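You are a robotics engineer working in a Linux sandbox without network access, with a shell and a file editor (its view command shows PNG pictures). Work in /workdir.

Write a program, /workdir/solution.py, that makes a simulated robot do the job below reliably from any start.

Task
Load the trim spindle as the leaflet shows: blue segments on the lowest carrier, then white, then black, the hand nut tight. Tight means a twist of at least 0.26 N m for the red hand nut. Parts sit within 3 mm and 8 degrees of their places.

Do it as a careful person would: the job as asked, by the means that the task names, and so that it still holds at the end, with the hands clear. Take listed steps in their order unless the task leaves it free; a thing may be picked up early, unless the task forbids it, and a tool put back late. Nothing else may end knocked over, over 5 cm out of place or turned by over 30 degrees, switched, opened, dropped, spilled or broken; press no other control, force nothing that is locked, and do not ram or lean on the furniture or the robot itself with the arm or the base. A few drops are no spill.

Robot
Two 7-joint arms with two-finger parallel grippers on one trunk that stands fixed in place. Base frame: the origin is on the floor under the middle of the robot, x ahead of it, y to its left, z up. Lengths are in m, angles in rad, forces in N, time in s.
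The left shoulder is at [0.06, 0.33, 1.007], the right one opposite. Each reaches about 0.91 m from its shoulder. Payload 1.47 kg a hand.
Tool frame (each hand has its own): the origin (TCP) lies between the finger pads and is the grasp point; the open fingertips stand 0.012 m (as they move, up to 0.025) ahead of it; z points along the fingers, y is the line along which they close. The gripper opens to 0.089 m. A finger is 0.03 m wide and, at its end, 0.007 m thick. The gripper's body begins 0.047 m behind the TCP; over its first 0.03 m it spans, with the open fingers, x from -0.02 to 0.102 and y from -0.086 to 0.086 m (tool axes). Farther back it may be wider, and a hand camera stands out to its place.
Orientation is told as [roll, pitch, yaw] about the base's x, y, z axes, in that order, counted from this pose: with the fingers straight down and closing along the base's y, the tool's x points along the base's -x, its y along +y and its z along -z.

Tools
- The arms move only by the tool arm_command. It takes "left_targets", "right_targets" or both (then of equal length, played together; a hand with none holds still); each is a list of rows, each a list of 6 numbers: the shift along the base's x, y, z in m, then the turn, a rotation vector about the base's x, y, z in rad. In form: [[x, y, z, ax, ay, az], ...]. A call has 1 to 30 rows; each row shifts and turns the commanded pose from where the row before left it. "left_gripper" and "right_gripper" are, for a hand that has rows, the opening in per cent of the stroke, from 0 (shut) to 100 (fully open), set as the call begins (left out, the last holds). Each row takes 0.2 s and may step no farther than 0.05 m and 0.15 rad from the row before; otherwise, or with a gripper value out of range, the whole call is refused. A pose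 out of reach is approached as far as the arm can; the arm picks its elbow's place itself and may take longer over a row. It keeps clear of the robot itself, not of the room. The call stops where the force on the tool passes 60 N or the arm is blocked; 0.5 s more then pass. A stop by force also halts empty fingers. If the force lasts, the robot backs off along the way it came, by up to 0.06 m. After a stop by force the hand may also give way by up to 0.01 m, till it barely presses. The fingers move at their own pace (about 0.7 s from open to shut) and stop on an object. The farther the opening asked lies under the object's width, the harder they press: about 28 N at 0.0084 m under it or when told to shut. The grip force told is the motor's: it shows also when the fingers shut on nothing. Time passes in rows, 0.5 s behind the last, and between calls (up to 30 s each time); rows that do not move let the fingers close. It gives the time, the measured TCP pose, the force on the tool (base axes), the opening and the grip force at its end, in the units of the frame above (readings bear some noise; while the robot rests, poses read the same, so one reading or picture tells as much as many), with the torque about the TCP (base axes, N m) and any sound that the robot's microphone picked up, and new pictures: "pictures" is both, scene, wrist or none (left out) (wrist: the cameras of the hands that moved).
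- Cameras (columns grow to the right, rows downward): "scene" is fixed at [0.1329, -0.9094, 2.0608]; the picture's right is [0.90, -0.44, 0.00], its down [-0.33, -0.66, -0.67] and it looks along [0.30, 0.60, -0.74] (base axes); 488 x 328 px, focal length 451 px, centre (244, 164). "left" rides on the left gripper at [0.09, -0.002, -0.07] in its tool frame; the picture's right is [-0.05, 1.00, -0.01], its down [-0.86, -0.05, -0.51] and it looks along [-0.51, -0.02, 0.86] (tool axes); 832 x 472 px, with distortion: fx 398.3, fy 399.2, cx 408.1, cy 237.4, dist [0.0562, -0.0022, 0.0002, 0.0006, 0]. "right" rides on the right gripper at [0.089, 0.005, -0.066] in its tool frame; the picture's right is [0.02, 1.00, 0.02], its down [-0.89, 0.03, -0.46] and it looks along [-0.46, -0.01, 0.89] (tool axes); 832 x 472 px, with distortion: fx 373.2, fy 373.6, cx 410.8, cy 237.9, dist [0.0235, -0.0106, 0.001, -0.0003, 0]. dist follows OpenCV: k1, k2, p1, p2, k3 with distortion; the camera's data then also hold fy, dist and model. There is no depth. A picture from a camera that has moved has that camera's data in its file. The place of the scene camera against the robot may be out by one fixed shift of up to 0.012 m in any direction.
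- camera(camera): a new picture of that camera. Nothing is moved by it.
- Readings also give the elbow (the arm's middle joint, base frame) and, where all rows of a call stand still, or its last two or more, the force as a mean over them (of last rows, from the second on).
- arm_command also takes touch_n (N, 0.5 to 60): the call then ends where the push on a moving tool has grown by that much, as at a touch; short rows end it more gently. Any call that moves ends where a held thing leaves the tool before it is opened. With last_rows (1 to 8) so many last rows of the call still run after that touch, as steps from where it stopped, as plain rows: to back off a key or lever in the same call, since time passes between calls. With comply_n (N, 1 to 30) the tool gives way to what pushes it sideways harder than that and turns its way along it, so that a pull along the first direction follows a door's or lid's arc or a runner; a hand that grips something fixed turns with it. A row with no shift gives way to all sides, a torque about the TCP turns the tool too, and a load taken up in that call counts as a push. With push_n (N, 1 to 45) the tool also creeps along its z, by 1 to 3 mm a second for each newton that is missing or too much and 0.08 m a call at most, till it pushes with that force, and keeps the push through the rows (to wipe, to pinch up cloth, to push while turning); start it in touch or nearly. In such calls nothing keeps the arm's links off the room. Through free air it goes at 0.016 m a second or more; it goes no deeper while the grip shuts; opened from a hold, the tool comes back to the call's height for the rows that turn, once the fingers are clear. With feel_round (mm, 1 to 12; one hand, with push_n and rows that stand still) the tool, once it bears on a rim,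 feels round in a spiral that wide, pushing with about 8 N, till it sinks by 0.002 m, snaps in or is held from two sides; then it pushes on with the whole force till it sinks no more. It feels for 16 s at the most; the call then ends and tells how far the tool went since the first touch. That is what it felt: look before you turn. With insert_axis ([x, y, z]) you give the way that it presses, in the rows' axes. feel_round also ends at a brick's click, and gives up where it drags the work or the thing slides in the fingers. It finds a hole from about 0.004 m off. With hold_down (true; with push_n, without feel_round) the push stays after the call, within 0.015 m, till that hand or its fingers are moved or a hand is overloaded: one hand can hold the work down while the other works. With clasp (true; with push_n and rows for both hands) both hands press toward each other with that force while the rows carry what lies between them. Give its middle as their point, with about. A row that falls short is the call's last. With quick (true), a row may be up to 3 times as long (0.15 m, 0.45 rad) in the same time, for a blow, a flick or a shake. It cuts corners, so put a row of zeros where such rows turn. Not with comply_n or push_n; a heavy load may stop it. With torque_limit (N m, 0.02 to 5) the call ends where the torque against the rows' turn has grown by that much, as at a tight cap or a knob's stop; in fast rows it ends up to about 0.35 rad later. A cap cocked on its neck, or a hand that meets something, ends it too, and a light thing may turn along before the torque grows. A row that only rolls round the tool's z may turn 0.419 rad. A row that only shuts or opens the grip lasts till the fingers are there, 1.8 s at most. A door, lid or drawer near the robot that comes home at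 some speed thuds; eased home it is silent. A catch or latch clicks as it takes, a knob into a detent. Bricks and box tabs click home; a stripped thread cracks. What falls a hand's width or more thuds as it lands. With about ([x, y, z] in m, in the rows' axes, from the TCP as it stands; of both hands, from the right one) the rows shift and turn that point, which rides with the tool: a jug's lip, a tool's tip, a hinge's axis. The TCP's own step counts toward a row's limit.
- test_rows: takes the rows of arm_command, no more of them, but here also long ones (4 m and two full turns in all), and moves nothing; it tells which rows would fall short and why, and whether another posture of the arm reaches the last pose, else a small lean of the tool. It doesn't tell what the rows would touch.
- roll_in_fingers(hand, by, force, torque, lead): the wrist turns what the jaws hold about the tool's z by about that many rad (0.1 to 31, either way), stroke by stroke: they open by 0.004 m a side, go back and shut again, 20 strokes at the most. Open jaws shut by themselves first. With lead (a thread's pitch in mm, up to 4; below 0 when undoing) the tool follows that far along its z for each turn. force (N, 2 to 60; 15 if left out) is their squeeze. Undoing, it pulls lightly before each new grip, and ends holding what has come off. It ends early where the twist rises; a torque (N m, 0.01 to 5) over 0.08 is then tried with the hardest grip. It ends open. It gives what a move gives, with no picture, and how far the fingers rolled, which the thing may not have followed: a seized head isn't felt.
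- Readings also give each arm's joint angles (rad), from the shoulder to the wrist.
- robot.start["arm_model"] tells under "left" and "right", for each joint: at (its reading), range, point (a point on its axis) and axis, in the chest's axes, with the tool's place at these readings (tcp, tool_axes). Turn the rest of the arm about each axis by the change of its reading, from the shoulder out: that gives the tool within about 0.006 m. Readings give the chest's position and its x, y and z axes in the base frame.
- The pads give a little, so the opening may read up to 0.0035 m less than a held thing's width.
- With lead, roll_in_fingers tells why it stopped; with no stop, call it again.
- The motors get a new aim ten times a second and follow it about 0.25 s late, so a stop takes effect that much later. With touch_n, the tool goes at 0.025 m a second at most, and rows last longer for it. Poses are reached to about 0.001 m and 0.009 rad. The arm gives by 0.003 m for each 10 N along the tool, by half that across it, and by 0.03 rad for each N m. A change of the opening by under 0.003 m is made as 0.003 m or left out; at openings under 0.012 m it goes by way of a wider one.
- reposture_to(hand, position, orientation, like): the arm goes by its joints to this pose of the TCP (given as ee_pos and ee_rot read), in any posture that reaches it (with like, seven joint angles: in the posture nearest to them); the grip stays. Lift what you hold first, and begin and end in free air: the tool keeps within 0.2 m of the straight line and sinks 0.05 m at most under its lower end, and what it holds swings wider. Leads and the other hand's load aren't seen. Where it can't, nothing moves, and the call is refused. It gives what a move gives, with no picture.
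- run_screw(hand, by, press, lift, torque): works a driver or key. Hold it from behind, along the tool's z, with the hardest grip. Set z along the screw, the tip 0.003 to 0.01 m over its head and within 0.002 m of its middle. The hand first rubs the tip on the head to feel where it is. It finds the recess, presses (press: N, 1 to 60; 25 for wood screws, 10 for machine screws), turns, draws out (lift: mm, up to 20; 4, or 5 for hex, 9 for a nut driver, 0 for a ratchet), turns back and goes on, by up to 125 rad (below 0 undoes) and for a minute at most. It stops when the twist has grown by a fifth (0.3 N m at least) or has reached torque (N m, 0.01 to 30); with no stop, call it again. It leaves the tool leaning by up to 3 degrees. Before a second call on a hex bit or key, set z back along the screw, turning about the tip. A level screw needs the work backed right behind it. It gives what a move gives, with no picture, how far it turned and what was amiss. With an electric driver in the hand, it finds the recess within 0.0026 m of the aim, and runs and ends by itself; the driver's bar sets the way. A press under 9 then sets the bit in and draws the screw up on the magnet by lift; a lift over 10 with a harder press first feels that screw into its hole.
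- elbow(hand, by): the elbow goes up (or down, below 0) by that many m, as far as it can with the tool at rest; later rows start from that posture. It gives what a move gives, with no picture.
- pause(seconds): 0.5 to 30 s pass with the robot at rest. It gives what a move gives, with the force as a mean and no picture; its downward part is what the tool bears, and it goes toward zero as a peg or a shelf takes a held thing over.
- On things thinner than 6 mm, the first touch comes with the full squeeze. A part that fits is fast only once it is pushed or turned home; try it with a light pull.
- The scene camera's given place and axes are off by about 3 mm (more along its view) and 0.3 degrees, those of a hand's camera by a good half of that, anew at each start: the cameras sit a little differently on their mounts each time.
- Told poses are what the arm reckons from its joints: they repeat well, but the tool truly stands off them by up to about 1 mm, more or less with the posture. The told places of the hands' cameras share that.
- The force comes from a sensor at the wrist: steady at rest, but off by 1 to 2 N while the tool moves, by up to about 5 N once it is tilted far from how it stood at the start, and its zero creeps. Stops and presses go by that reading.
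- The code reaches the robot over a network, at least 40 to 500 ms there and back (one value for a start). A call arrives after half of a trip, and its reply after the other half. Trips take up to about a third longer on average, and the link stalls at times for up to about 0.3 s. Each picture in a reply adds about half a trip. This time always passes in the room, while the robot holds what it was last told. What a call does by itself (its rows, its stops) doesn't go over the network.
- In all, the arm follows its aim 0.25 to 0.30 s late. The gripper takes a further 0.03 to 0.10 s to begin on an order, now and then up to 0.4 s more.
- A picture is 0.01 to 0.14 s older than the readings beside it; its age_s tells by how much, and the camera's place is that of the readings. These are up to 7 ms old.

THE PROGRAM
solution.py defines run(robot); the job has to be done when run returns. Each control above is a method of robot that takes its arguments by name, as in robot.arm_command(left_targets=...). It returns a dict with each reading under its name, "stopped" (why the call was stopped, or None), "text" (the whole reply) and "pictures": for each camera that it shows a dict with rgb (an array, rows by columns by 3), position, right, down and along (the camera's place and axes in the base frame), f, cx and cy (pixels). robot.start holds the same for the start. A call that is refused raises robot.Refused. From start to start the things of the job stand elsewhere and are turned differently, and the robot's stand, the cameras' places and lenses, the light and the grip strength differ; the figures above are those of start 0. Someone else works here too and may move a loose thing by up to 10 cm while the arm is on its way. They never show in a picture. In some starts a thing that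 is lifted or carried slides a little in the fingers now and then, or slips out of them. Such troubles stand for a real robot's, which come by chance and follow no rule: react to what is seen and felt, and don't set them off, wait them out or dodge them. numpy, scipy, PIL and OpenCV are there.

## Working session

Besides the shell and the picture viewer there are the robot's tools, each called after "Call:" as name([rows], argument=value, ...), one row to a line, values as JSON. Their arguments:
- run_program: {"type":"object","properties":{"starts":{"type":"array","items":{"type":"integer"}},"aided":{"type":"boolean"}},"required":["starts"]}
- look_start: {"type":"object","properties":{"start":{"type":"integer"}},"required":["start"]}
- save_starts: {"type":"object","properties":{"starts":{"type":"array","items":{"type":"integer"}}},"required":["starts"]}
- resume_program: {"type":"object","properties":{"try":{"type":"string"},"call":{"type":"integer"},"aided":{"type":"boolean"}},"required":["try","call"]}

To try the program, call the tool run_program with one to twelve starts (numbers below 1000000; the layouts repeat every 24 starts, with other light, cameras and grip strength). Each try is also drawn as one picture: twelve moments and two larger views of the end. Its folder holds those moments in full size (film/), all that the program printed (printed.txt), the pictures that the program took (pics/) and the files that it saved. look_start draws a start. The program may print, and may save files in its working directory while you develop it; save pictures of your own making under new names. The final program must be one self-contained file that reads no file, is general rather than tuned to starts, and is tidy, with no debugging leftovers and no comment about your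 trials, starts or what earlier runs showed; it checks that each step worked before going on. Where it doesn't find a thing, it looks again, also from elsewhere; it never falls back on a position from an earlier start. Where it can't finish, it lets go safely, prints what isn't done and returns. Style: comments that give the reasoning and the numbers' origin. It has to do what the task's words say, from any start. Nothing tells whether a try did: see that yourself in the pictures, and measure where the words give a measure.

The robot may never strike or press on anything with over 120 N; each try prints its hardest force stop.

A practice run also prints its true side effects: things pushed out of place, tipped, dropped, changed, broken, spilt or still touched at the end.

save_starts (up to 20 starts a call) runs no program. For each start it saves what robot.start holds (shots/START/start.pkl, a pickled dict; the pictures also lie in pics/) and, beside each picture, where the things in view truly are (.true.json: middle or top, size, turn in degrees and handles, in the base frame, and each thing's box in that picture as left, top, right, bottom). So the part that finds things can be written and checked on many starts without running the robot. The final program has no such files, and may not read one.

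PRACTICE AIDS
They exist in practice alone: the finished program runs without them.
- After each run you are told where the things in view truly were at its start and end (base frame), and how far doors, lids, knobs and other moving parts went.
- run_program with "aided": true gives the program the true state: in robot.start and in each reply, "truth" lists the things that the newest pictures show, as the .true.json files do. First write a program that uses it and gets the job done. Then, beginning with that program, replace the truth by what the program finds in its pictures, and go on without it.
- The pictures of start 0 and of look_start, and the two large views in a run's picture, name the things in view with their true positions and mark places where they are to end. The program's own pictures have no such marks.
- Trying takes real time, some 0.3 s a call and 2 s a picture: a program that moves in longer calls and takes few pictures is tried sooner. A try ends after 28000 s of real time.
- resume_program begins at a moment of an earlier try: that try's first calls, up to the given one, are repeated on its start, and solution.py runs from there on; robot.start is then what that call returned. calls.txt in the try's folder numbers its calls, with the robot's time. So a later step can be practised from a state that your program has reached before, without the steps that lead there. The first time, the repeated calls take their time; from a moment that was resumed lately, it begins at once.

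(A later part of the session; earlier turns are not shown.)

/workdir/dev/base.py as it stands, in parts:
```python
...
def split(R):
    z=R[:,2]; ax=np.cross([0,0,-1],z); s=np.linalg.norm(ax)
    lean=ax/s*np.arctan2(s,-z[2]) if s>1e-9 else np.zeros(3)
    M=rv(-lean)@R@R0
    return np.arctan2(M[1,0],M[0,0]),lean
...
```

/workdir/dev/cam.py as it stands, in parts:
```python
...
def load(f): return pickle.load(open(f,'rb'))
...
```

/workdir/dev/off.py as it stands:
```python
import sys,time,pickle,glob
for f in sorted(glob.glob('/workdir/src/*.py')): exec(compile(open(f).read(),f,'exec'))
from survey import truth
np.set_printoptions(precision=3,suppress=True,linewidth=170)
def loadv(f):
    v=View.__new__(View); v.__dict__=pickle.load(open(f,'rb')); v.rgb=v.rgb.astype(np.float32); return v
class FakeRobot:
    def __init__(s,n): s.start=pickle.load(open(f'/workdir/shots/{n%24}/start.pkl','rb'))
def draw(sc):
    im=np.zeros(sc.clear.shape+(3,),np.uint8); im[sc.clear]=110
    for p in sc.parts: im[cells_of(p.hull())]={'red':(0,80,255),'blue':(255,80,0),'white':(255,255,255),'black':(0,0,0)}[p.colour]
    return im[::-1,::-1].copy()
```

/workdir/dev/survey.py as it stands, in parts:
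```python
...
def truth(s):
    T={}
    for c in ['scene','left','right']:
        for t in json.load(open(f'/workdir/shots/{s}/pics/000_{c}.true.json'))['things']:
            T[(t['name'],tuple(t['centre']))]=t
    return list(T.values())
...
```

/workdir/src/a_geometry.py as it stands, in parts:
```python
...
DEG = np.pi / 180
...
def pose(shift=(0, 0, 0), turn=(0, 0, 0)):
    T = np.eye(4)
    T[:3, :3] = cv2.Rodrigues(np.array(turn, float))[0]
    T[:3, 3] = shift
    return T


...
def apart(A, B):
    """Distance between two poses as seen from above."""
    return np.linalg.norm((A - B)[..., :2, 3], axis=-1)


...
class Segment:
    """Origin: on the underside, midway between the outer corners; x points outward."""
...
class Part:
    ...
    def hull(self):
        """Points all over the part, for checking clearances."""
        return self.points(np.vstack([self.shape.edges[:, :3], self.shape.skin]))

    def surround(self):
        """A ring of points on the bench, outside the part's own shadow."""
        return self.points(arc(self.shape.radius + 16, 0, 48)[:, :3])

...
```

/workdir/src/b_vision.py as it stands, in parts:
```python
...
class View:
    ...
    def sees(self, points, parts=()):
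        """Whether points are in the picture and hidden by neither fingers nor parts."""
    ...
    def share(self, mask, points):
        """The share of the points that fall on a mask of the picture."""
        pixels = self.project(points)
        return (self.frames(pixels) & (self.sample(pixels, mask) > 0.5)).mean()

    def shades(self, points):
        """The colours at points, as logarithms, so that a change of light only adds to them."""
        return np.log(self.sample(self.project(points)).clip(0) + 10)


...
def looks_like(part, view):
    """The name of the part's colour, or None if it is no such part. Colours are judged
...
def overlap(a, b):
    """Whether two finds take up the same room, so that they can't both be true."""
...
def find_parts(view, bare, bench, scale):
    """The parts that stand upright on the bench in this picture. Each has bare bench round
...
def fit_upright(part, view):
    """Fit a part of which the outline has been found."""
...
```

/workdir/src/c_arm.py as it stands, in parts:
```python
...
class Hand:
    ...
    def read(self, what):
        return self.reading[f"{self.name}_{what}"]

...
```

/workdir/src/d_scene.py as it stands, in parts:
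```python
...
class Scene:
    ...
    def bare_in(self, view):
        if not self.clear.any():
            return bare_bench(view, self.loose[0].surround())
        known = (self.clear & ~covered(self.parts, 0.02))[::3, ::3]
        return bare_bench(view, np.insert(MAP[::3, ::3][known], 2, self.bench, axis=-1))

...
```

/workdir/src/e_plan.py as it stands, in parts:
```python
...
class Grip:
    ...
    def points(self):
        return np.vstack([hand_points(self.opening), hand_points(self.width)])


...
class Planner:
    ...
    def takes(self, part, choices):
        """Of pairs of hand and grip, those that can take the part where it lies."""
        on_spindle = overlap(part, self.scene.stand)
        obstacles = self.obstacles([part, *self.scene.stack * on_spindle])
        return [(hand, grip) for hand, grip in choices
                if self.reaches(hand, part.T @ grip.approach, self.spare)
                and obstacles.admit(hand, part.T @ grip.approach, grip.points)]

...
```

```bash
cd /workdir && python - <<'E'
s=open('/workdir/src/e_plan.py').read()
s=s.replace('''        on_spindle = overlap(part, self.scene.stand)
        obstacles = self.obstacles([part, *self.scene.stack * on_spindle])
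''','''        # On the spindle the fingers pass too close to the other parts for any margin.
        beneath = self.scene.stack if overlap(part, self.scene.stand) else []
        obstacles = self.obstacles([part, *beneath])
''')
open('/workdir/src/e_plan.py','w').write(s)
E
cd dev && cat > q4.py <<'E'
from off import *
for d in sorted(glob.glob('/workdir/runs/00[89]_*')):
    s=int(d.split('start')[1]); T=truth(s); S=pickle.load(open(f'scene{s}.pkl','rb'))
    for i in range(8):
        v=loadv(f'{d}/v{i}.pkl'); bare=S.bare_in(v); F=find_parts(v,bare,S.bench,S.scale)
        for t in T:
            if 'seg' not in t['name']: continue
            p=Part(Segment,pose([*t['centre'][:2],S.bench],(0,0,(t['yaw']+90)*DEG)),S.scale)
            if v.sees(p.hull()).mean()<.95 or any(apart(p.T,f.T)<.006 for f in F): continue
            su=fit_upright(p,v); sr=p.surround(); bench=np.median(v.shades(sr[v.sees(sr)]),0)
            own,halo=(v.shades(p.points(q))-bench for q in (Segment.chamfer,Segment.halo))
            sp=lambda m: np.round([x.mean() for x in np.split(m,(16,32,37))],1)
            print(s,i,t['name'][:5],t['centre'][:2],round(su,2),looks_like(p,v),'ring',v.share(bare,sr).round(2),'skin',v.share(bare,p.points(Segment.skin)).round(1),sp(np.ptp(halo,axis=1)<.2),sp((halo[:,1]>-.7)&(halo[:,1]<.22)),sp(abs(own-halo).max(1)>.15),round(apart(p.T,v.camera),2))
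E
OMP_NUM_THREADS=1 python q4.py & OMP_NUM_THREADS=1 timeout 400 python tplan.py > plan.txt 2>&1; wait; cat plan.txt | tail -20
```

```text
21 0 blue  [0.546, 0.085] 0.68 None ring 0.9 skin 0.0 [1.  1.  1.  0.4] [1. 1. 1. 1.] [1.  1.  1.  0.6] 0.24
21 0 white [0.556, 0.009] 0.6 white ring 0.69 skin 0.0 [1. 1. 1. 1.] [1. 1. 1. 1.] [1. 1. 1. 1.] 0.32
21 0 white [0.722, 0.083] 0.57 white ring 0.79 skin 0.0 [1. 1. 1. 1.] [1.  1.  0.6 1. ] [1.  1.  0.6 1. ] 0.27
21 0 white [0.781, 0.022] 0.66 None ring 0.62 skin 0.0 [1. 1. 1. 1.] [1.  0.4 1.  1. ] [1.  0.6 1.  1. ] 0.35
21 0 black [0.632, 0.066] 0.73 black ring 1.0 skin 0.0 [1. 1. 1. 1.] [1. 1. 1. 1.] [1.  1.  1.  0.8] 0.26
21 1 black [0.632, 0.066] 0.75 None ring 0.5 skin 0.0 [1. 1. 1. 1.] [1. 1. 0. 1.] [0.9 1.  0.4 0.8] 0.29
21 1 black [0.768, 0.105] 0.72 black ring 0.79 skin 0.0 [1. 1. 1. 1.] [1. 1. 1. 1.] [1. 1. 1. 1.] 0.22
21 2 blue  [0.717, -0.18] 0.67 None ring 1.0 skin 0.0 [1.  1.  1.  0.4] [1. 1. 1. 1.] [1. 1. 1. 1.] 0.27
21 2 white [0.722, 0.083] 0.54 white ring 0.75 skin 0.0 [1. 1. 1. 1.] [1. 1. 1. 1.] [1. 1. 1. 1.] 0.04
21 2 white [0.781, 0.022] 0.52 white ring 0.94 skin 0.0 [1. 1. 1. 1.] [1. 1. 1. 1.] [1. 1. 1. 1.] 0.06
21 2 black [0.704, -0.018] 0.79 black ring 0.71 skin 0.0 [1. 1. 1. 1.] [1. 1. 1. 1.] [1. 1. 1. 1.] 0.12
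21 3 blue  [0.546, 0.085] 0.59 blue ring 0.9 skin 0.0 [1. 1. 1. 1.] [1. 1. 1. 1.] [1. 1. 1. 1.] 0.06
21 3 black [0.632, 0.066] 0.81 black ring 1.0 skin 0.0 [1. 1. 1. 1.] [1. 1. 1. 1.] [1.  0.9 1.  1. ] 0.03
21 3 black [0.669, -0.028] 0.78 black ring 0.71 skin 0.0 [1. 1. 1. 1.] [1. 1. 1. 1.] [1. 1. 1. 1.] 0.13
21 3 black [0.768, 0.105] 0.72 black ring 0.67 skin 0.0 [1. 1. 1. 1.] [1. 1. 1. 1.] [1. 1. 1. 1.] 0.17
21 3 black [0.704, -0.018] 0.75 black ring 0.73 skin 0.0 [1. 1. 1. 1.] [1. 1. 1. 1.] [1. 1. 1. 1.] 0.14
21 4 black [0.768, 0.105] 0.76 black ring 0.6 skin 0.0 [1. 1. 1. 1.] [1. 1. 1. 1.] [1.  0.9 1.  1. ] 0.25
21 4 black [0.704, -0.018] 0.68 black ring 0.71 skin 0.0 [1. 1. 1. 1.] [1. 1. 1. 1.] [0.9 1.  1.  1. ] 0.12
21 5 white [0.722, 0.083] 0.56 white ring 0.77 skin 0.0 [1. 1. 1. 1.] [1. 1. 1. 1.] [1. 1. 1. 1.] 0.17
21 5 black [0.704, -0.018] 0.8 None ring 0.73 skin 0.0 [1. 1. 1. 1.] [1. 1. 1. 1.] [0.4 0.9 0.  1. ] 0.09
21 6 blue  [0.546, 0.085] 0.58 None ring 0.88 skin 0.0 [0.8 1.  0.4 1. ] [1. 1. 1. 1.] [1. 1. 1. 1.] 0.4
21 6 blue  [0.874, -0.06] 0.6 None ring 0.81 skin 0.0 [1.  1.  1.  0.2] [1. 1. 1. 1.] [1.  1.  1.  0.4] 0.28
21 6 white [0.638, -0.155] 0.66 white ring 1.0 skin 0.0 [1. 1. 1. 1.] [1. 1. 1. 1.] [1. 1. 1. 1.] 0.14
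21 6 white [0.722, 0.083] 0.56 None ring 0.77 skin 0.0 [1. 1. 1. 1.] [1.  1.  1.  0.4] [1.  1.  1.  0.8] 0.37
21 6 black [0.632, 0.066] 0.62 black ring 1.0 skin 0.0 [1. 1. 1. 1.] [1.  1.  0.6 1. ] [1. 1. 1. 1.] 0.36
21 6 black [0.704, -0.018] 0.74 black ring 0.71 skin 0.0 [1. 1. 1. 1.] [1. 1. 1. 1.] [1. 1. 1. 1.] 0.27
21 7 blue  [0.569, -0.077] 0.65 blue ring 1.0 skin 0.0 [1. 1. 1. 1.] [1. 1. 1. 1.] [1. 1. 1. 1.] 0.21
21 7 blue  [0.546, 0.085] 0.61 None ring 0.88 skin 0.0 [1.  0.9 0.4 1. ] [1. 1. 1. 1.] [1. 1. 1. 1.] 0.37
21 7 white [0.556, 0.009] 0.6 white ring 0.88 skin 0.0 [1. 1. 1. 1.] [1.  1.  0.6 1. ] [1.  1.  0.8 1. ] 0.29
21 7 white [0.722, 0.083] 0.59 None ring 0.62 skin 0.0 [1. 1. 1. 1.] [1.  1.  1.  0.6] [0.9 1.  1.  0.8] 0.39
21 7 white [0.781, 0.022] 0.55 None ring 0.58 skin 0.0 [1. 1. 1. 1.] [1.  1.  0.4 1. ] [1.  1.  0.8 1. ] 0.36
21 7 black [0.632, 0.066] 0.68 black ring 1.0 skin 0.0 [1. 1. 1. 1.] [1. 1. 1. 1.] [1. 1. 1. 1.] 0.35
4 2 white [0.621, -0.23] 0.51 None ring 0.71 skin 0.0 [1. 1. 1. 1.] [1.  1.  1.  0.4] [1.  1.  1.  0.6] 0.34
4 3 blue  [0.659, -0.225] 0.64 None ring 0.71 skin 0.0 [1.  1.  0.4 1. ] [1. 1. 1. 1.] [1.  1.  0.4 1. ] 0.31
4 3 white [0.519, -0.236] 0.5 None ring 1.0 skin 0.0 [1. 1. 1. 1.] [1.  1.  1.  0.4] [1.  1.  1.  0.4] 0.32
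4 4 blue  [0.512, -0.36] 0.65 None ring 1.0 skin 0.0 [1.  1.  0.4 1. ] [1. 1. 1. 1.] [1.  1.  0.4 1. ] 0.29
4 4 white [0.636, -0.378] 0.53 white ring 0.88 skin 0.0 [1. 1. 1. 1.] [1.  1.  0.8 1. ] [1.  1.  0.6 1. ] 0.29
4 5 white [0.636, -0.378] 0.54 white ring 0.9 skin 0.0 [1. 1. 1. 1.] [1. 1. 1. 1.] [1.  1.  0.6 1. ] 0.32
4 5 white [0.552, -0.122] 0.56 white ring 0.48 skin 0.0 [1. 1. 1. 1.] [1. 1. 1. 1.] [1. 1. 1. 1.] 0.21
4 5 black [0.744, -0.226] 0.62 black ring 1.0 skin 0.0 [1. 1. 1. 1.] [1. 1. 1. 1.] [1. 1. 1. 1.] 0.14
4 5 black [0.819, -0.302] 0.65 black ring 1.0 skin 0.0 [1. 1. 1. 1.] [1. 1. 1. 1.] [1. 1. 1. 1.] 0.22
4 6 white [0.621, -0.23] 0.58 white ring 0.71 skin 0.0 [1. 1. 1. 1.] [1. 1. 1. 1.] [1. 1. 1. 1.] 0.1
4 6 black [0.744, -0.226] 0.63 black ring 1.0 skin 0.0 [1. 1. 1. 1.] [1. 1. 1. 1.] [1. 1. 1. 1.] 0.07
4 7 white [0.621, -0.23] 0.63 white ring 0.73 skin 0.0 [1. 1. 1. 1.] [1. 1. 1. 1.] [1. 1. 1. 1.] 0.07
4 7 black [0.555, 0.006] 0.63 None ring 0.83 skin 0.0 [1. 1. 1. 1.] [1. 1. 1. 1.] [1.  1.  0.4 1. ] 0.29
13 0 white [0.564, 0.064] 0.66 white ring 1.0 skin 0.0 [1. 1. 1. 1.] [1. 1. 1. 1.] [1. 1. 1. 1.] 0.25
13 2 white [0.659, -0.295] 0.6 None ring 1.0 skin 0.0 [1. 1. 1. 1.] [1.  1.  0.4 1. ] [1. 1. 1. 1.] 0.38
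13 3 blue  [0.729, -0.135] 0.65 blue ring 0.94 skin 0.0 [1. 1. 1. 1.] [1. 1. 1. 1.] [1. 1. 1. 1.] 0.25
13 3 white [0.537, -0.251] 0.6 None ring 1.0 skin 0.0 [1. 1. 1. 1.] [1.  1.  1.  0.4] [1.  1.  1.  0.4] 0.33
13 3 black [0.488, -0.201] 0.7 None ring 0.73 skin 0.0 [1. 1. 1. 1.] [1. 1. 1. 1.] [1.  1.  0.4 1. ] 0.29
13 3 black [0.62, -0.086] 0.75 black ring 0.83 skin 0.0 [1. 1. 1. 1.] [1. 1. 1. 1.] [1. 1. 1. 1.] 0.16
13 4 blue  [0.747, -0.351] 0.56 None ring 1.0 skin 0.0 [1.  0.9 1.  0.4] [1. 1. 1. 1.] [1. 1. 1. 1.] 0.31
13 4 black [0.627, -0.179] 0.68 black ring 0.96 skin 0.0 [1. 1. 1. 1.] [1. 1. 1. 1.] [1. 1. 1. 1.] 0.1
13 4 black [0.561, -0.331] 0.69 black ring 1.0 skin 0.0 [1. 1. 1. 1.] [1. 1. 1. 1.] [0.9 1.  1.  1. ] 0.25
13 4 black [0.62, -0.086] 0.7 None ring 0.85 skin 0.0 [1. 1. 1. 1.] [1. 1. 1. 1.] [0.4 0.5 0.6 1. ] 0.02
13 5 blue  [0.747, -0.351] 0.6 None ring 1.0 skin 0.0 [1.  1.  1.  0.4] [1. 1. 1. 1.] [1.  1.  1.  0.6] 0.27
13 5 black [0.627, -0.179] 0.6 black ring 0.98 skin 0.0 [1. 1. 1. 1.] [1. 1. 1. 1.] [1. 1. 1. 1.] 0.16
13 5 black [0.62, -0.086] 0.61 black ring 0.83 skin 0.0 [1. 1. 1. 1.] [1. 1. 1. 1.] [1. 1. 1. 1.] 0.14
13 6 black [0.627, -0.179] 0.7 None ring 1.0 skin 0.0 [1. 1. 1. 1.] [1. 1. 1. 1.] [0.4 0.9 1.  1. ] 0.13
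13 7 blue  [0.686, -0.085] 0.53 None ring 0.9 skin 0.0 [1.  1.  1.  0.4] [1. 1. 1. 1.] [1. 1. 1. 1.] 0.23
13 7 black [0.627, -0.179] 0.66 None ring 1.0 skin 0.0 [1. 1. 1. 1.] [1. 1. 1. 1.] [0.3 1.  1.  0.4] 0.11
13 7 black [0.561, -0.331] 0.69 None ring 1.0 skin 0.0 [1. 1. 1. 1.] [1. 1. 1. 1.] [1.  0.9 1.  0.2] 0.05
13 7 black [0.488, -0.201] 0.65 black ring 0.77 skin 0.0 [1. 1. 1. 1.] [1. 1. 1. 1.] [1. 1. 1. 1.] 0.12
13 7 black [0.62, -0.086] 0.68 black ring 0.88 skin 0.0 [1. 1. 1. 1.] [1. 1. 1. 1.] [1. 1. 1. 1.] 0.2
20 0 white [0.642, 0.01] 0.65 None ring 0.71 skin 0.0 [1. 1. 1. 1.] [1.  1.  1.  0.4] [1.  1.  1.  0.4] 0.31
20 0 white [0.74, 0.037] 0.64 None ring 0.65 skin 0.0 [1. 1. 1. 1.] [1.  1.  0.4 1. ] [1.  1.  0.4 1. ] 0.31
20 0 white [0.694, 0.016] 0.61 None ring 0.62 skin 0.0 [1. 1. 1. 1.] [1.  1.  0.4 1. ] [1.  1.  0.4 1. ] 0.31
20 0 black [0.581, 0.019] 0.77 None ring 0.9 skin 0.0 [1. 1. 1. 1.] [1. 1. 1. 1.] [1.  1.  1.  0.2] 0.29
20 1 white [0.642, 0.01] 0.63 None ring 0.67 skin 0.0 [1. 1. 1. 1.] [1.  1.  1.  0.4] [1.  1.  1.  0.6] 0.32
20 1 black [0.581, 0.019] 0.79 None ring 0.62 skin 0.0 [1. 1. 1. 1.] [1.  1.  1.  0.6] [1.  1.  1.  0.8] 0.34
20 2 blue  [0.707, -0.218] 0.77 None ring 0.65 skin 0.0 [1.  1.  1.  0.4] [1. 1. 1. 1.] [1.  1.  1.  0.6] 0.3
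20 2 blue  [0.785, -0.059] 0.71 blue ring 1.0 skin 0.0 [1. 1. 1. 1.] [1. 1. 1. 1.] [1. 1. 1. 1.] 0.14
20 2 black [0.661, -0.238] 0.77 black ring 0.75 skin 0.0 [1. 1. 1. 1.] [1. 1. 1. 1.] [1.  0.9 1.  1. ] 0.32
20 2 black [0.581, 0.019] 0.67 black ring 0.85 skin 0.0 [1. 1. 1. 1.] [1. 1. 1. 1.] [1. 1. 1. 1.] 0.18
20 2 black [0.749, -0.187] 0.72 black ring 0.81 skin 0.0 [1. 1. 1. 1.] [1. 1. 1. 1.] [1.  1.  0.8 1. ] 0.26
20 3 blue  [0.585, -0.12] 0.71 blue ring 0.85 skin 0.0 [1. 1. 1. 1.] [1. 1. 1. 1.] [1. 1. 1. 1.] 0.19
20 3 white [0.552, -0.211] 0.64 None ring 0.79 skin 0.0 [1. 1. 1. 1.] [1.  1.  0.4 1. ] [1.  1.  0.4 1. ] 0.29
20 3 black [0.661, -0.238] 0.77 None ring 0.75 skin 0.0 [1. 1. 1. 1.] [1. 1. 1. 1.] [1.  1.  0.4 1. ] 0.32
20 3 black [0.749, -0.187] 0.73 black ring 0.81 skin 0.0 [1. 1. 1. 1.] [1.  0.9 1.  1. ] [1.  0.8 1.  1. ] 0.3
20 4 black [0.661, -0.238] 0.65 black ring 0.73 skin 0.0 [1. 1. 1. 1.] [1. 1. 1. 1.] [1.  0.9 1.  0.6] 0.16
20 4 black [0.637, -0.087] 0.68 None ring 0.65 skin 0.0 [1. 1. 1. 1.] [1. 1. 1. 1.] [0.7 1.  1.  0.4] 0.04
20 4 black [0.581, 0.019] 0.65 black ring 0.9 skin 0.0 [1. 1. 1. 1.] [1. 1. 1. 1.] [1. 1. 1. 1.] 0.11
20 5 black [0.637, -0.087] 0.66 black ring 0.67 skin 0.0 [1. 1. 1. 1.] [1. 1. 1. 1.] [1. 1. 1. 1.] 0.12
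20 5 black [0.749, -0.187] 0.68 None ring 0.81 skin 0.0 [1. 1. 1. 1.] [1. 1. 1. 1.] [0.4 0.8 1.  0. ] 0.1
20 6 blue  [0.785, -0.059] 0.57 blue ring 1.0 skin 0.0 [1.  1.  1.  0.6] [1. 1. 1. 1.] [1. 1. 1. 1.] 0.24
20 6 white [0.642, 0.01] 0.49 white ring 0.73 skin 0.0 [1. 1. 1. 1.] [1. 1. 1. 1.] [1.  1.  0.6 1. ] 0.3
20 6 black [0.661, -0.238] 0.69 None ring 0.75 skin 0.0 [1. 1. 1. 1.] [1. 1. 1. 1.] [1.  0.9 1.  0.4] 0.06
20 6 black [0.637, -0.087] 0.68 black ring 0.56 skin 0.0 [1. 1. 1. 1.] [1. 1. 1. 1.] [1. 1. 1. 1.] 0.2
20 6 black [0.749, -0.187] 0.66 None ring 0.79 skin 0.0 [1. 1. 1. 1.] [1. 1. 1. 1.] [0.4 1.  1.  1. ] 0.11
20 7 white [0.694, 0.016] 0.48 None ring 0.58 skin 0.0 [1. 1. 1. 1.] [1.  1.  1.  0.6] [1.  1.  1.  0.8] 0.32
20 7 black [0.661, -0.238] 0.64 black ring 0.75 skin 0.0 [1. 1. 1. 1.] [1. 1. 1. 1.] [1. 1. 1. 1.] 0.09
22 0 blue  [0.729, -0.063] 0.69 blue ring 0.81 skin 0.0 [1.  0.8 1.  0.6] [1. 1. 1. 1.] [1.  0.9 1.  0.6] 0.41
22 0 white [0.599, 0.065] 0.65 white ring 0.81 skin 0.0 [1. 1. 1. 1.] [1. 1. 1. 1.] [1. 1. 1. 1.] 0.26
22 0 white [0.671, -0.005] 0.61 None ring 0.96 skin 0.0 [1. 1. 1. 1.] [1.  1.  1.  0.6] [1.  1.  1.  0.4] 0.34
22 0 black [0.609, -0.019] 0.72 None ring 0.77 skin 0.0 [1. 1. 1. 1.] [1. 1. 1. 1.] [1.  1.  1.  0.4] 0.34
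22 0 black [0.627, 0.123] 0.72 black ring 0.81 skin 0.0 [1. 1. 1. 1.] [1. 1. 1. 1.] [1. 1. 1. 1.] 0.2
22 1 blue  [0.729, -0.063] 0.7 None ring 1.0 skin 0.0 [1.  1.  1.  0.4] [1. 1. 1. 1.] [1. 1. 1. 1.] 0.39
22 1 blue  [0.751, 0.085] 0.71 blue ring 0.75 skin 0.0 [1. 1. 1. 1.] [1. 1. 1. 1.] [1. 1. 1. 1.] 0.24
22 1 white [0.671, -0.005] 0.65 white ring 0.98 skin 0.0 [1. 1. 1. 1.] [1.  1.  1.  0.6] [1.  1.  1.  0.6] 0.34
22 1 black [0.609, -0.019] 0.61 black ring 0.75 skin 0.0 [1. 1. 1. 1.] [1.  1.  1.  0.6] [1. 1. 1. 1.] 0.37
22 2 white [0.599, 0.065] 0.63 white ring 0.79 skin 0.0 [1. 1. 1. 1.] [1. 1. 1. 1.] [1. 1. 1. 1.] 0.16
22 2 white [0.671, -0.005] 0.6 white ring 0.92 skin 0.0 [1. 1. 1. 1.] [1. 1. 1. 1.] [1. 1. 1. 1.] 0.12
22 3 white [0.574, -0.112] 0.64 white ring 0.69 skin 0.0 [1. 1. 1. 1.] [1. 1. 1. 1.] [1. 1. 1. 1.] 0.19
22 3 black [0.609, -0.019] 0.7 black ring 0.75 skin 0.0 [1. 1. 1. 1.] [1. 1. 1. 1.] [1. 1. 1. 1.] 0.1
22 3 black [0.632, -0.14] 0.73 None ring 0.83 skin 0.0 [1. 1. 1. 1.] [1. 1. 1. 1.] [1.  1.  1.  0.4] 0.22
22 3 black [0.627, 0.123] 0.72 black ring 0.83 skin 0.0 [1. 1. 1. 1.] [1. 1. 1. 1.] [1. 1. 1. 1.] 0.05
22 4 white [0.574, -0.112] 0.66 white ring 0.71 skin 0.0 [1. 1. 1. 1.] [1. 1. 1. 1.] [1. 1. 1. 1.] 0.04
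22 4 white [0.599, 0.065] 0.57 white ring 0.81 skin 0.0 [1. 1. 1. 1.] [1. 1. 1. 1.] [0.9 1.  1.  1. ] 0.14
22 4 white [0.801, -0.101] 0.62 white ring 0.69 skin 0.0 [1. 1. 1. 1.] [1. 1. 1. 1.] [1. 1. 1. 1.] 0.21
22 4 black [0.609, -0.019] 0.76 None ring 0.77 skin 0.0 [1. 1. 1. 1.] [1. 1. 1. 1.] [0.4 1.  0.4 1. ] 0.06
22 5 white [0.671, -0.005] 0.65 white ring 0.98 skin 0.0 [1. 1. 1. 1.] [1. 1. 1. 1.] [1. 1. 1. 1.] 0.11
22 6 blue  [0.713, 0.078] 0.66 None ring 0.73 skin 0.0 [1.  0.9 0.4 1. ] [1. 1. 1. 1.] [1.  1.  0.6 1. ] 0.35
22 6 blue  [0.751, 0.085] 0.66 None ring 0.73 skin 0.0 [1.  0.9 0.4 1. ] [1. 1. 1. 1.] [1.  1.  0.6 1. ] 0.36
22 6 white [0.599, 0.065] 0.56 None ring 0.75 skin 0.0 [1. 1. 1. 1.] [1.  1.  0.4 1. ] [1.  1.  0.8 1. ] 0.35
22 6 black [0.815, 0.003] 0.62 None ring 1.0 skin 0.0 [1. 1. 1. 1.] [1. 1. 1. 1.] [1.  1.  1.  0.4] 0.3
22 7 white [0.574, -0.112] 0.64 white ring 0.69 skin 0.0 [1. 1. 1. 1.] [1. 1. 1. 1.] [1. 1. 1. 1.] 0.16
22 7 white [0.599, 0.065] 0.59 white ring 0.79 skin 0.0 [1. 1. 1. 1.] [1. 1. 1. 1.] [1.  1.  0.6 1. ] 0.34
22 7 black [0.632, -0.14] 0.7 black ring 0.85 skin 0.0 [1. 1. 1. 1.] [1. 1. 1. 1.] [1. 1. 1. 1.] 0.15
3 0 white [0.558, -0.037] 0.55 None ring 0.94 skin 0.0 [1. 1. 1. 1.] [1.  1.  0.4 1. ] [1.  1.  0.8 1. ] 0.36
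3 1 white [0.646, -0.048] 0.55 None ring 0.65 skin 0.0 [1. 1. 1. 1.] [1.  1.  1.  0.4] [1.  1.  1.  0.6] 0.38
3 1 white [0.558, -0.037] 0.53 white ring 0.58 skin 0.0 [1. 1. 1. 1.] [1.  0.9 0.6 1. ] [1.  0.9 0.6 1. ] 0.41
3 2 blue  [0.537, -0.296] 0.69 None ring 0.75 skin 0.0 [0.4 1.  1.  0.4] [1. 1. 1. 1.] [0.7 1.  1.  1. ] 0.44
3 2 blue  [0.613, -0.301] 0.68 None ring 0.83 skin 0.0 [0.2 1.  1.  0.2] [1. 1. 1. 1.] [0.8 1.  1.  0.8] 0.41
3 2 black [0.692, -0.098] 0.67 None ring 0.46 skin 0.0 [1. 1. 1. 1.] [1. 1. 1. 1.] [0.6 0.9 1.  0.2] 0.19
3 2 black [0.769, -0.195] 0.67 None ring 1.0 skin 0.0 [1. 1. 1. 1.] [1. 1. 1. 1.] [1.  1.  1.  0.4] 0.27
3 2 black [0.744, -0.091] 0.68 black ring 0.81 skin 0.0 [1. 1. 1. 1.] [1. 1. 1. 1.] [1.  1.  0.8 1. ] 0.17
3 3 black [0.531, -0.144] 0.73 black ring 0.6 skin 0.0 [1. 1. 1. 1.] [1. 1. 1. 1.] [1.  1.  1.  0.8] 0.23
3 3 black [0.692, -0.098] 0.69 black ring 0.56 skin 0.0 [1. 1. 1. 1.] [1. 1. 1. 1.] [1. 1. 1. 1.] 0.2
3 3 black [0.744, -0.091] 0.74 black ring 0.71 skin 0.0 [1. 1. 1. 1.] [1. 1. 1. 1.] [1. 1. 1. 1.] 0.22
3 4 blue  [0.537, -0.296] 0.76 blue ring 0.83 skin 0.0 [1.  1.  1.  0.6] [1. 1. 1. 1.] [1. 1. 1. 1.] 0.23
3 4 white [0.558, -0.037] 0.54 white ring 1.0 skin 0.0 [1. 1. 1. 1.] [1. 1. 1. 1.] [1. 1. 1. 1.] 0.06
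3 4 white [0.589, -0.163] 0.56 white ring 0.85 skin 0.0 [1. 1. 1. 1.] [1. 1. 1. 1.] [0.9 1.  1.  1. ] 0.09
3 4 black [0.531, -0.144] 0.72 black ring 0.69 skin 0.0 [1. 1. 1. 1.] [1. 1. 1. 1.] [1. 1. 1. 1.] 0.1
3 4 black [0.692, -0.098] 0.72 black ring 0.54 skin 0.0 [1. 1. 1. 1.] [1. 1. 1. 1.] [1. 1. 1. 1.] 0.09
3 5 blue  [0.788, -0.314] 0.75 blue ring 1.0 skin 0.0 [1. 1. 1. 1.] [1. 1. 1. 1.] [1. 1. 1. 1.] 0.24
3 5 black [0.692, -0.098] 0.7 black ring 0.54 skin 0.0 [1. 1. 1. 1.] [1. 1. 1. 1.] [1. 1. 1. 1.] 0.07
3 5 black [0.769, -0.195] 0.75 black ring 1.0 skin 0.0 [1. 1. 1. 1.] [1. 1. 1. 1.] [1. 1. 1. 1.] 0.12
3 5 black [0.744, -0.091] 0.82 black ring 0.79 skin 0.0 [1. 1. 1. 1.] [1. 1. 1. 1.] [1. 1. 1. 1.] 0.02
3 6 white [0.589, -0.163] 0.59 white ring 0.65 skin 0.0 [1. 1. 1. 1.] [1. 1. 1. 1.] [1. 1. 1. 1.] 0.16
3 6 black [0.769, -0.195] 0.73 black ring 1.0 skin 0.0 [1. 1. 1. 1.] [1. 1. 1. 1.] [1. 1. 1. 1.] 0.1
3 7 white [0.589, -0.163] 0.64 white ring 0.85 skin 0.0 [1. 1. 1. 1.] [1. 1. 1. 1.] [1. 1. 1. 1.] 0.11
3 7 black [0.531, -0.144] 0.73 black ring 0.71 skin 0.0 [1. 1. 1. 1.] [1. 1. 1. 1.] [1. 1. 1. 1.] 0.14
5 2 blue  [0.726, -0.18] 0.69 None ring 0.73 skin 0.0 [1.  1.  1.  0.4] [1. 1. 1. 1.] [1.  1.  1.  0.6] 0.26
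5 2 white [0.58, -0.261] 0.52 None ring 0.67 skin 0.0 [1. 1. 1. 1.] [1.  1.  1.  0.4] [1.  1.  1.  0.6] 0.38
5 2 white [0.643, -0.271] 0.52 None ring 0.92 skin 0.0 [1. 1. 1. 1.] [1.  1.  1.  0.4] [1.  1.  1.  0.4] 0.37
5 3 blue  [0.542, -0.229] 0.69 None ring 0.58 skin 0.0 [1.  1.  0.4 1. ] [1. 1. 1. 1.] [1.  1.  0.4 1. ] 0.31
5 3 black [0.558, -0.14] 0.68 black ring 0.88 skin 0.0 [1. 1. 1. 1.] [1. 1. 1. 1.] [1.  1.  0.6 1. ] 0.22
5 4 blue  [0.566, -0.388] 0.72 None ring 0.85 skin 0.0 [1.  1.  1.  0.4] [1. 1. 1. 1.] [1.  1.  1.  0.6] 0.31
5 4 black [0.624, -0.376] 0.75 None ring 0.85 skin 0.0 [1. 1. 1. 1.] [1. 1. 1. 1.] [1.  1.  0.4 1. ] 0.3
5 5 white [0.745, -0.402] 0.56 None ring 1.0 skin 0.0 [1. 1. 1. 1.] [1.  1.  1.  0.4] [1.  1.  1.  0.8] 0.33
5 5 black [0.624, -0.376] 0.74 black ring 0.67 skin 0.0 [1. 1. 1. 1.] [1. 1. 1. 1.] [1. 1. 1. 1.] 0.33
5 5 black [0.718, -0.294] 0.71 black ring 0.92 skin 0.0 [1. 1. 1. 1.] [1. 1. 1. 1.] [1. 1. 1. 1.] 0.22
5 6 black [0.491, -0.274] 0.69 black ring 0.56 skin 0.0 [1. 1. 1. 1.] [1. 1. 1. 1.] [1. 1. 1. 1.] 0.21
5 6 black [0.718, -0.294] 0.82 black ring 1.0 skin 0.0 [1. 1. 1. 1.] [1. 1. 1. 1.] [1. 1. 1. 1.] 0.02
5 7 white [0.643, -0.271] 0.52 white ring 0.92 skin 0.0 [1. 1. 1. 1.] [1. 1. 1. 1.] [1. 1. 1. 1.] 0.06
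5 7 black [0.624, -0.376] 0.81 black ring 0.85 skin 0.0 [1. 1. 1. 1.] [1. 1. 1. 1.] [1. 1. 1. 1.] 0.11
5 7 black [0.558, -0.14] 0.77 black ring 0.92 skin 0.0 [1. 1. 1. 1.] [1. 1. 1. 1.] [1. 1. 1. 1.] 0.14
5 7 black [0.718, -0.294] 0.75 black ring 0.88 skin 0.0 [1. 1. 1. 1.] [1. 1. 1. 1.] [1. 1. 1. 1.] 0.14
7 0 blue  [0.664, 0.034] 0.71 None ring 0.69 skin 0.0 [1.  1.  1.  0.4] [1. 1. 1. 1.] [1.  1.  1.  0.6] 0.29
7 0 white [0.612, 0.009] 0.66 None ring 0.6 skin 0.0 [1. 1. 1. 1.] [1.  1.  1.  0.4] [1.  1.  1.  0.4] 0.31
7 0 white [0.713, 0.032] 0.62 None ring 0.71 skin 0.0 [1. 1. 1. 1.] [1.  1.  0.6 1. ] [1.  1.  0.4 1. ] 0.31
7 0 black [0.571, 0.078] 0.74 black ring 0.88 skin 0.0 [1. 1. 1. 1.] [1. 1. 1. 1.] [1.  0.9 1.  1. ] 0.24
7 0 black [0.623, 0.141] 0.71 black ring 0.77 skin 0.0 [1. 1. 1. 1.] [1. 1. 1. 1.] [0.7 1.  1.  0.6] 0.18
7 0 black [0.778, 0.051] 0.69 black ring 1.0 skin 0.0 [1. 1. 1. 1.] [1. 1. 1. 1.] [1.  1.  1.  0.6] 0.32
7 0 black [0.564, 0.006] 0.75 black ring 0.73 skin 0.0 [1. 1. 1. 1.] [1. 1. 1. 1.] [1.  0.8 1.  1. ] 0.32
7 1 blue  [0.664, 0.034] 0.75 None ring 0.69 skin 0.0 [0.8 1.  1.  0.4] [1. 1. 1. 1.] [1.  1.  1.  0.6] 0.3
7 1 white [0.612, 0.009] 0.64 None ring 0.6 skin 0.0 [1. 1. 1. 1.] [0.8 1.  1.  0.4] [0.8 1.  1.  0.6] 0.34
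7 1 white [0.741, -0.044] 0.6 white ring 0.69 skin 0.0 [1. 1. 1. 1.] [1.  1.  0.6 1. ] [1.  1.  0.6 1. ] 0.36
7 1 black [0.778, 0.051] 0.73 None ring 1.0 skin 0.0 [1. 1. 1. 1.] [1. 1. 1. 1.] [0.8 0.8 1.  0. ] 0.27
7 2 white [0.612, 0.009] 0.64 white ring 0.62 skin 0.0 [1. 1. 1. 1.] [1. 1. 1. 1.] [1. 1. 1. 1.] 0.16
7 3 blue  [0.787, 0.221] 0.71 blue ring 0.62 skin 0.0 [1.  0.6 1.  1. ] [1. 1. 1. 1.] [1. 1. 1. 1.] 0.23
7 4 black [0.564, 0.006] 0.68 None ring 0.77 skin 0.0 [1. 1. 1. 1.] [1. 1. 1. 1.] [0.5 1.  1.  1. ] 0.09
7 5 blue  [0.666, 0.167] 0.63 None ring 0.54 skin 0.0 [1.  1.  0.4 1. ] [1. 1. 1. 1.] [1. 1. 1. 1.] 0.27
7 6 blue  [0.664, 0.034] 0.62 None ring 0.67 skin 0.0 [1.  0.9 0.4 1. ] [1. 1. 1. 1.] [1. 1. 1. 1.] 0.32
7 6 white [0.713, 0.032] 0.5 white ring 0.71 skin 0.0 [1. 1. 1. 1.] [1.  1.  1.  0.6] [1.  1.  1.  0.6] 0.31
7 6 black [0.564, 0.006] 0.59 None ring 0.6 skin 0.0 [1. 1. 1. 1.] [1. 1. 1. 1.] [1.  1.  1.  0.4] 0.32
7 7 white [0.713, 0.032] 0.51 None ring 0.69 skin 0.0 [1. 1. 1. 1.] [0.9 1.  1.  0.4] [0.9 1.  1.  0.4] 0.34
7 7 white [0.741, -0.044] 0.55 None ring 0.44 skin 0.0 [1. 1. 1. 1.] [1.  1.  1.  0.4] [1.  1.  1.  0.4] 0.29
13 60 10 S>whi.l0 SSLIDEl-20(104mm,25) CAR.l BLU.r BLU.l >blu.r20 BLU.r ROOM>blu.r0 ROOM>blu.r0 ROOM>blu.r0 ROOM>blu.r0 ROOM>blu.r0 ROOM>blu.r0 ROOM>blu.r0 ROOM>blu.r0 ROOM>blu.r0 ROOM>blu.r0 ROOM>blu.r0 ROOM>blu.r0 ROOM>blu.r0 ROOM>blu.r0 ROOM>blu.r0 ROOM>blu.r0 ROOM>blu.r0 ROOM>blu.r0 ROOM>blu.r0 ROOM>blu.r0 ROOM>blu.r0 ROOM>blu.r0 ROOM>blu.r0 ROOM>blu.r0 ROOM>blu.r0 ROOM>blu.r0 ROOM>blu.r0 ROOM>blu.r0 ROOM>blu.r0 ROOM>blu.r0 ROOM>blu.r0 ROOM>blu.r0 ROOM>blu.r0 ROOM>blu.r0 ROOM>blu.r0 ROOM>blu.r0 ROOM>blu.r0 ROOM>blu.r0 ROOM>blu.r0 ROOM>blu.r0 ROOM>blu.r0 ROOM>blu.r0 ROOM>blu.r0 ROOM>blu.r0 ROOM>blu.r0 ROOM>blu.r0 ROOM>blu.r0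 ROOM>blu.r0 ROOM>blu.r0 ROOM>blu.r0 ROOM>blu.r0 ROOM>blu.r0 ROOM>blu.r0
Traceback (most recent call last):
  File "/workdir/dev/tplan.py", line 20, in <module>
    for f in sorted(glob.glob('scene*.pkl')): simulate(pickle.load(open(f,'rb')),int(f[5:-4]))
                                              ~~~~~~~~^^^^^^^^^^^^^^^^^^^^^^^^^^^^^^^^^^^^^^^^
  File "/workdir/dev/tplan.py", line 9, in simulate
    m=f()
  File "/workdir/src/e_plan.py", line 124, in next_move
    seatings = self.seatings(parts[0], seats)
                             ~~~~~^^^
IndexError: list index out of range
```

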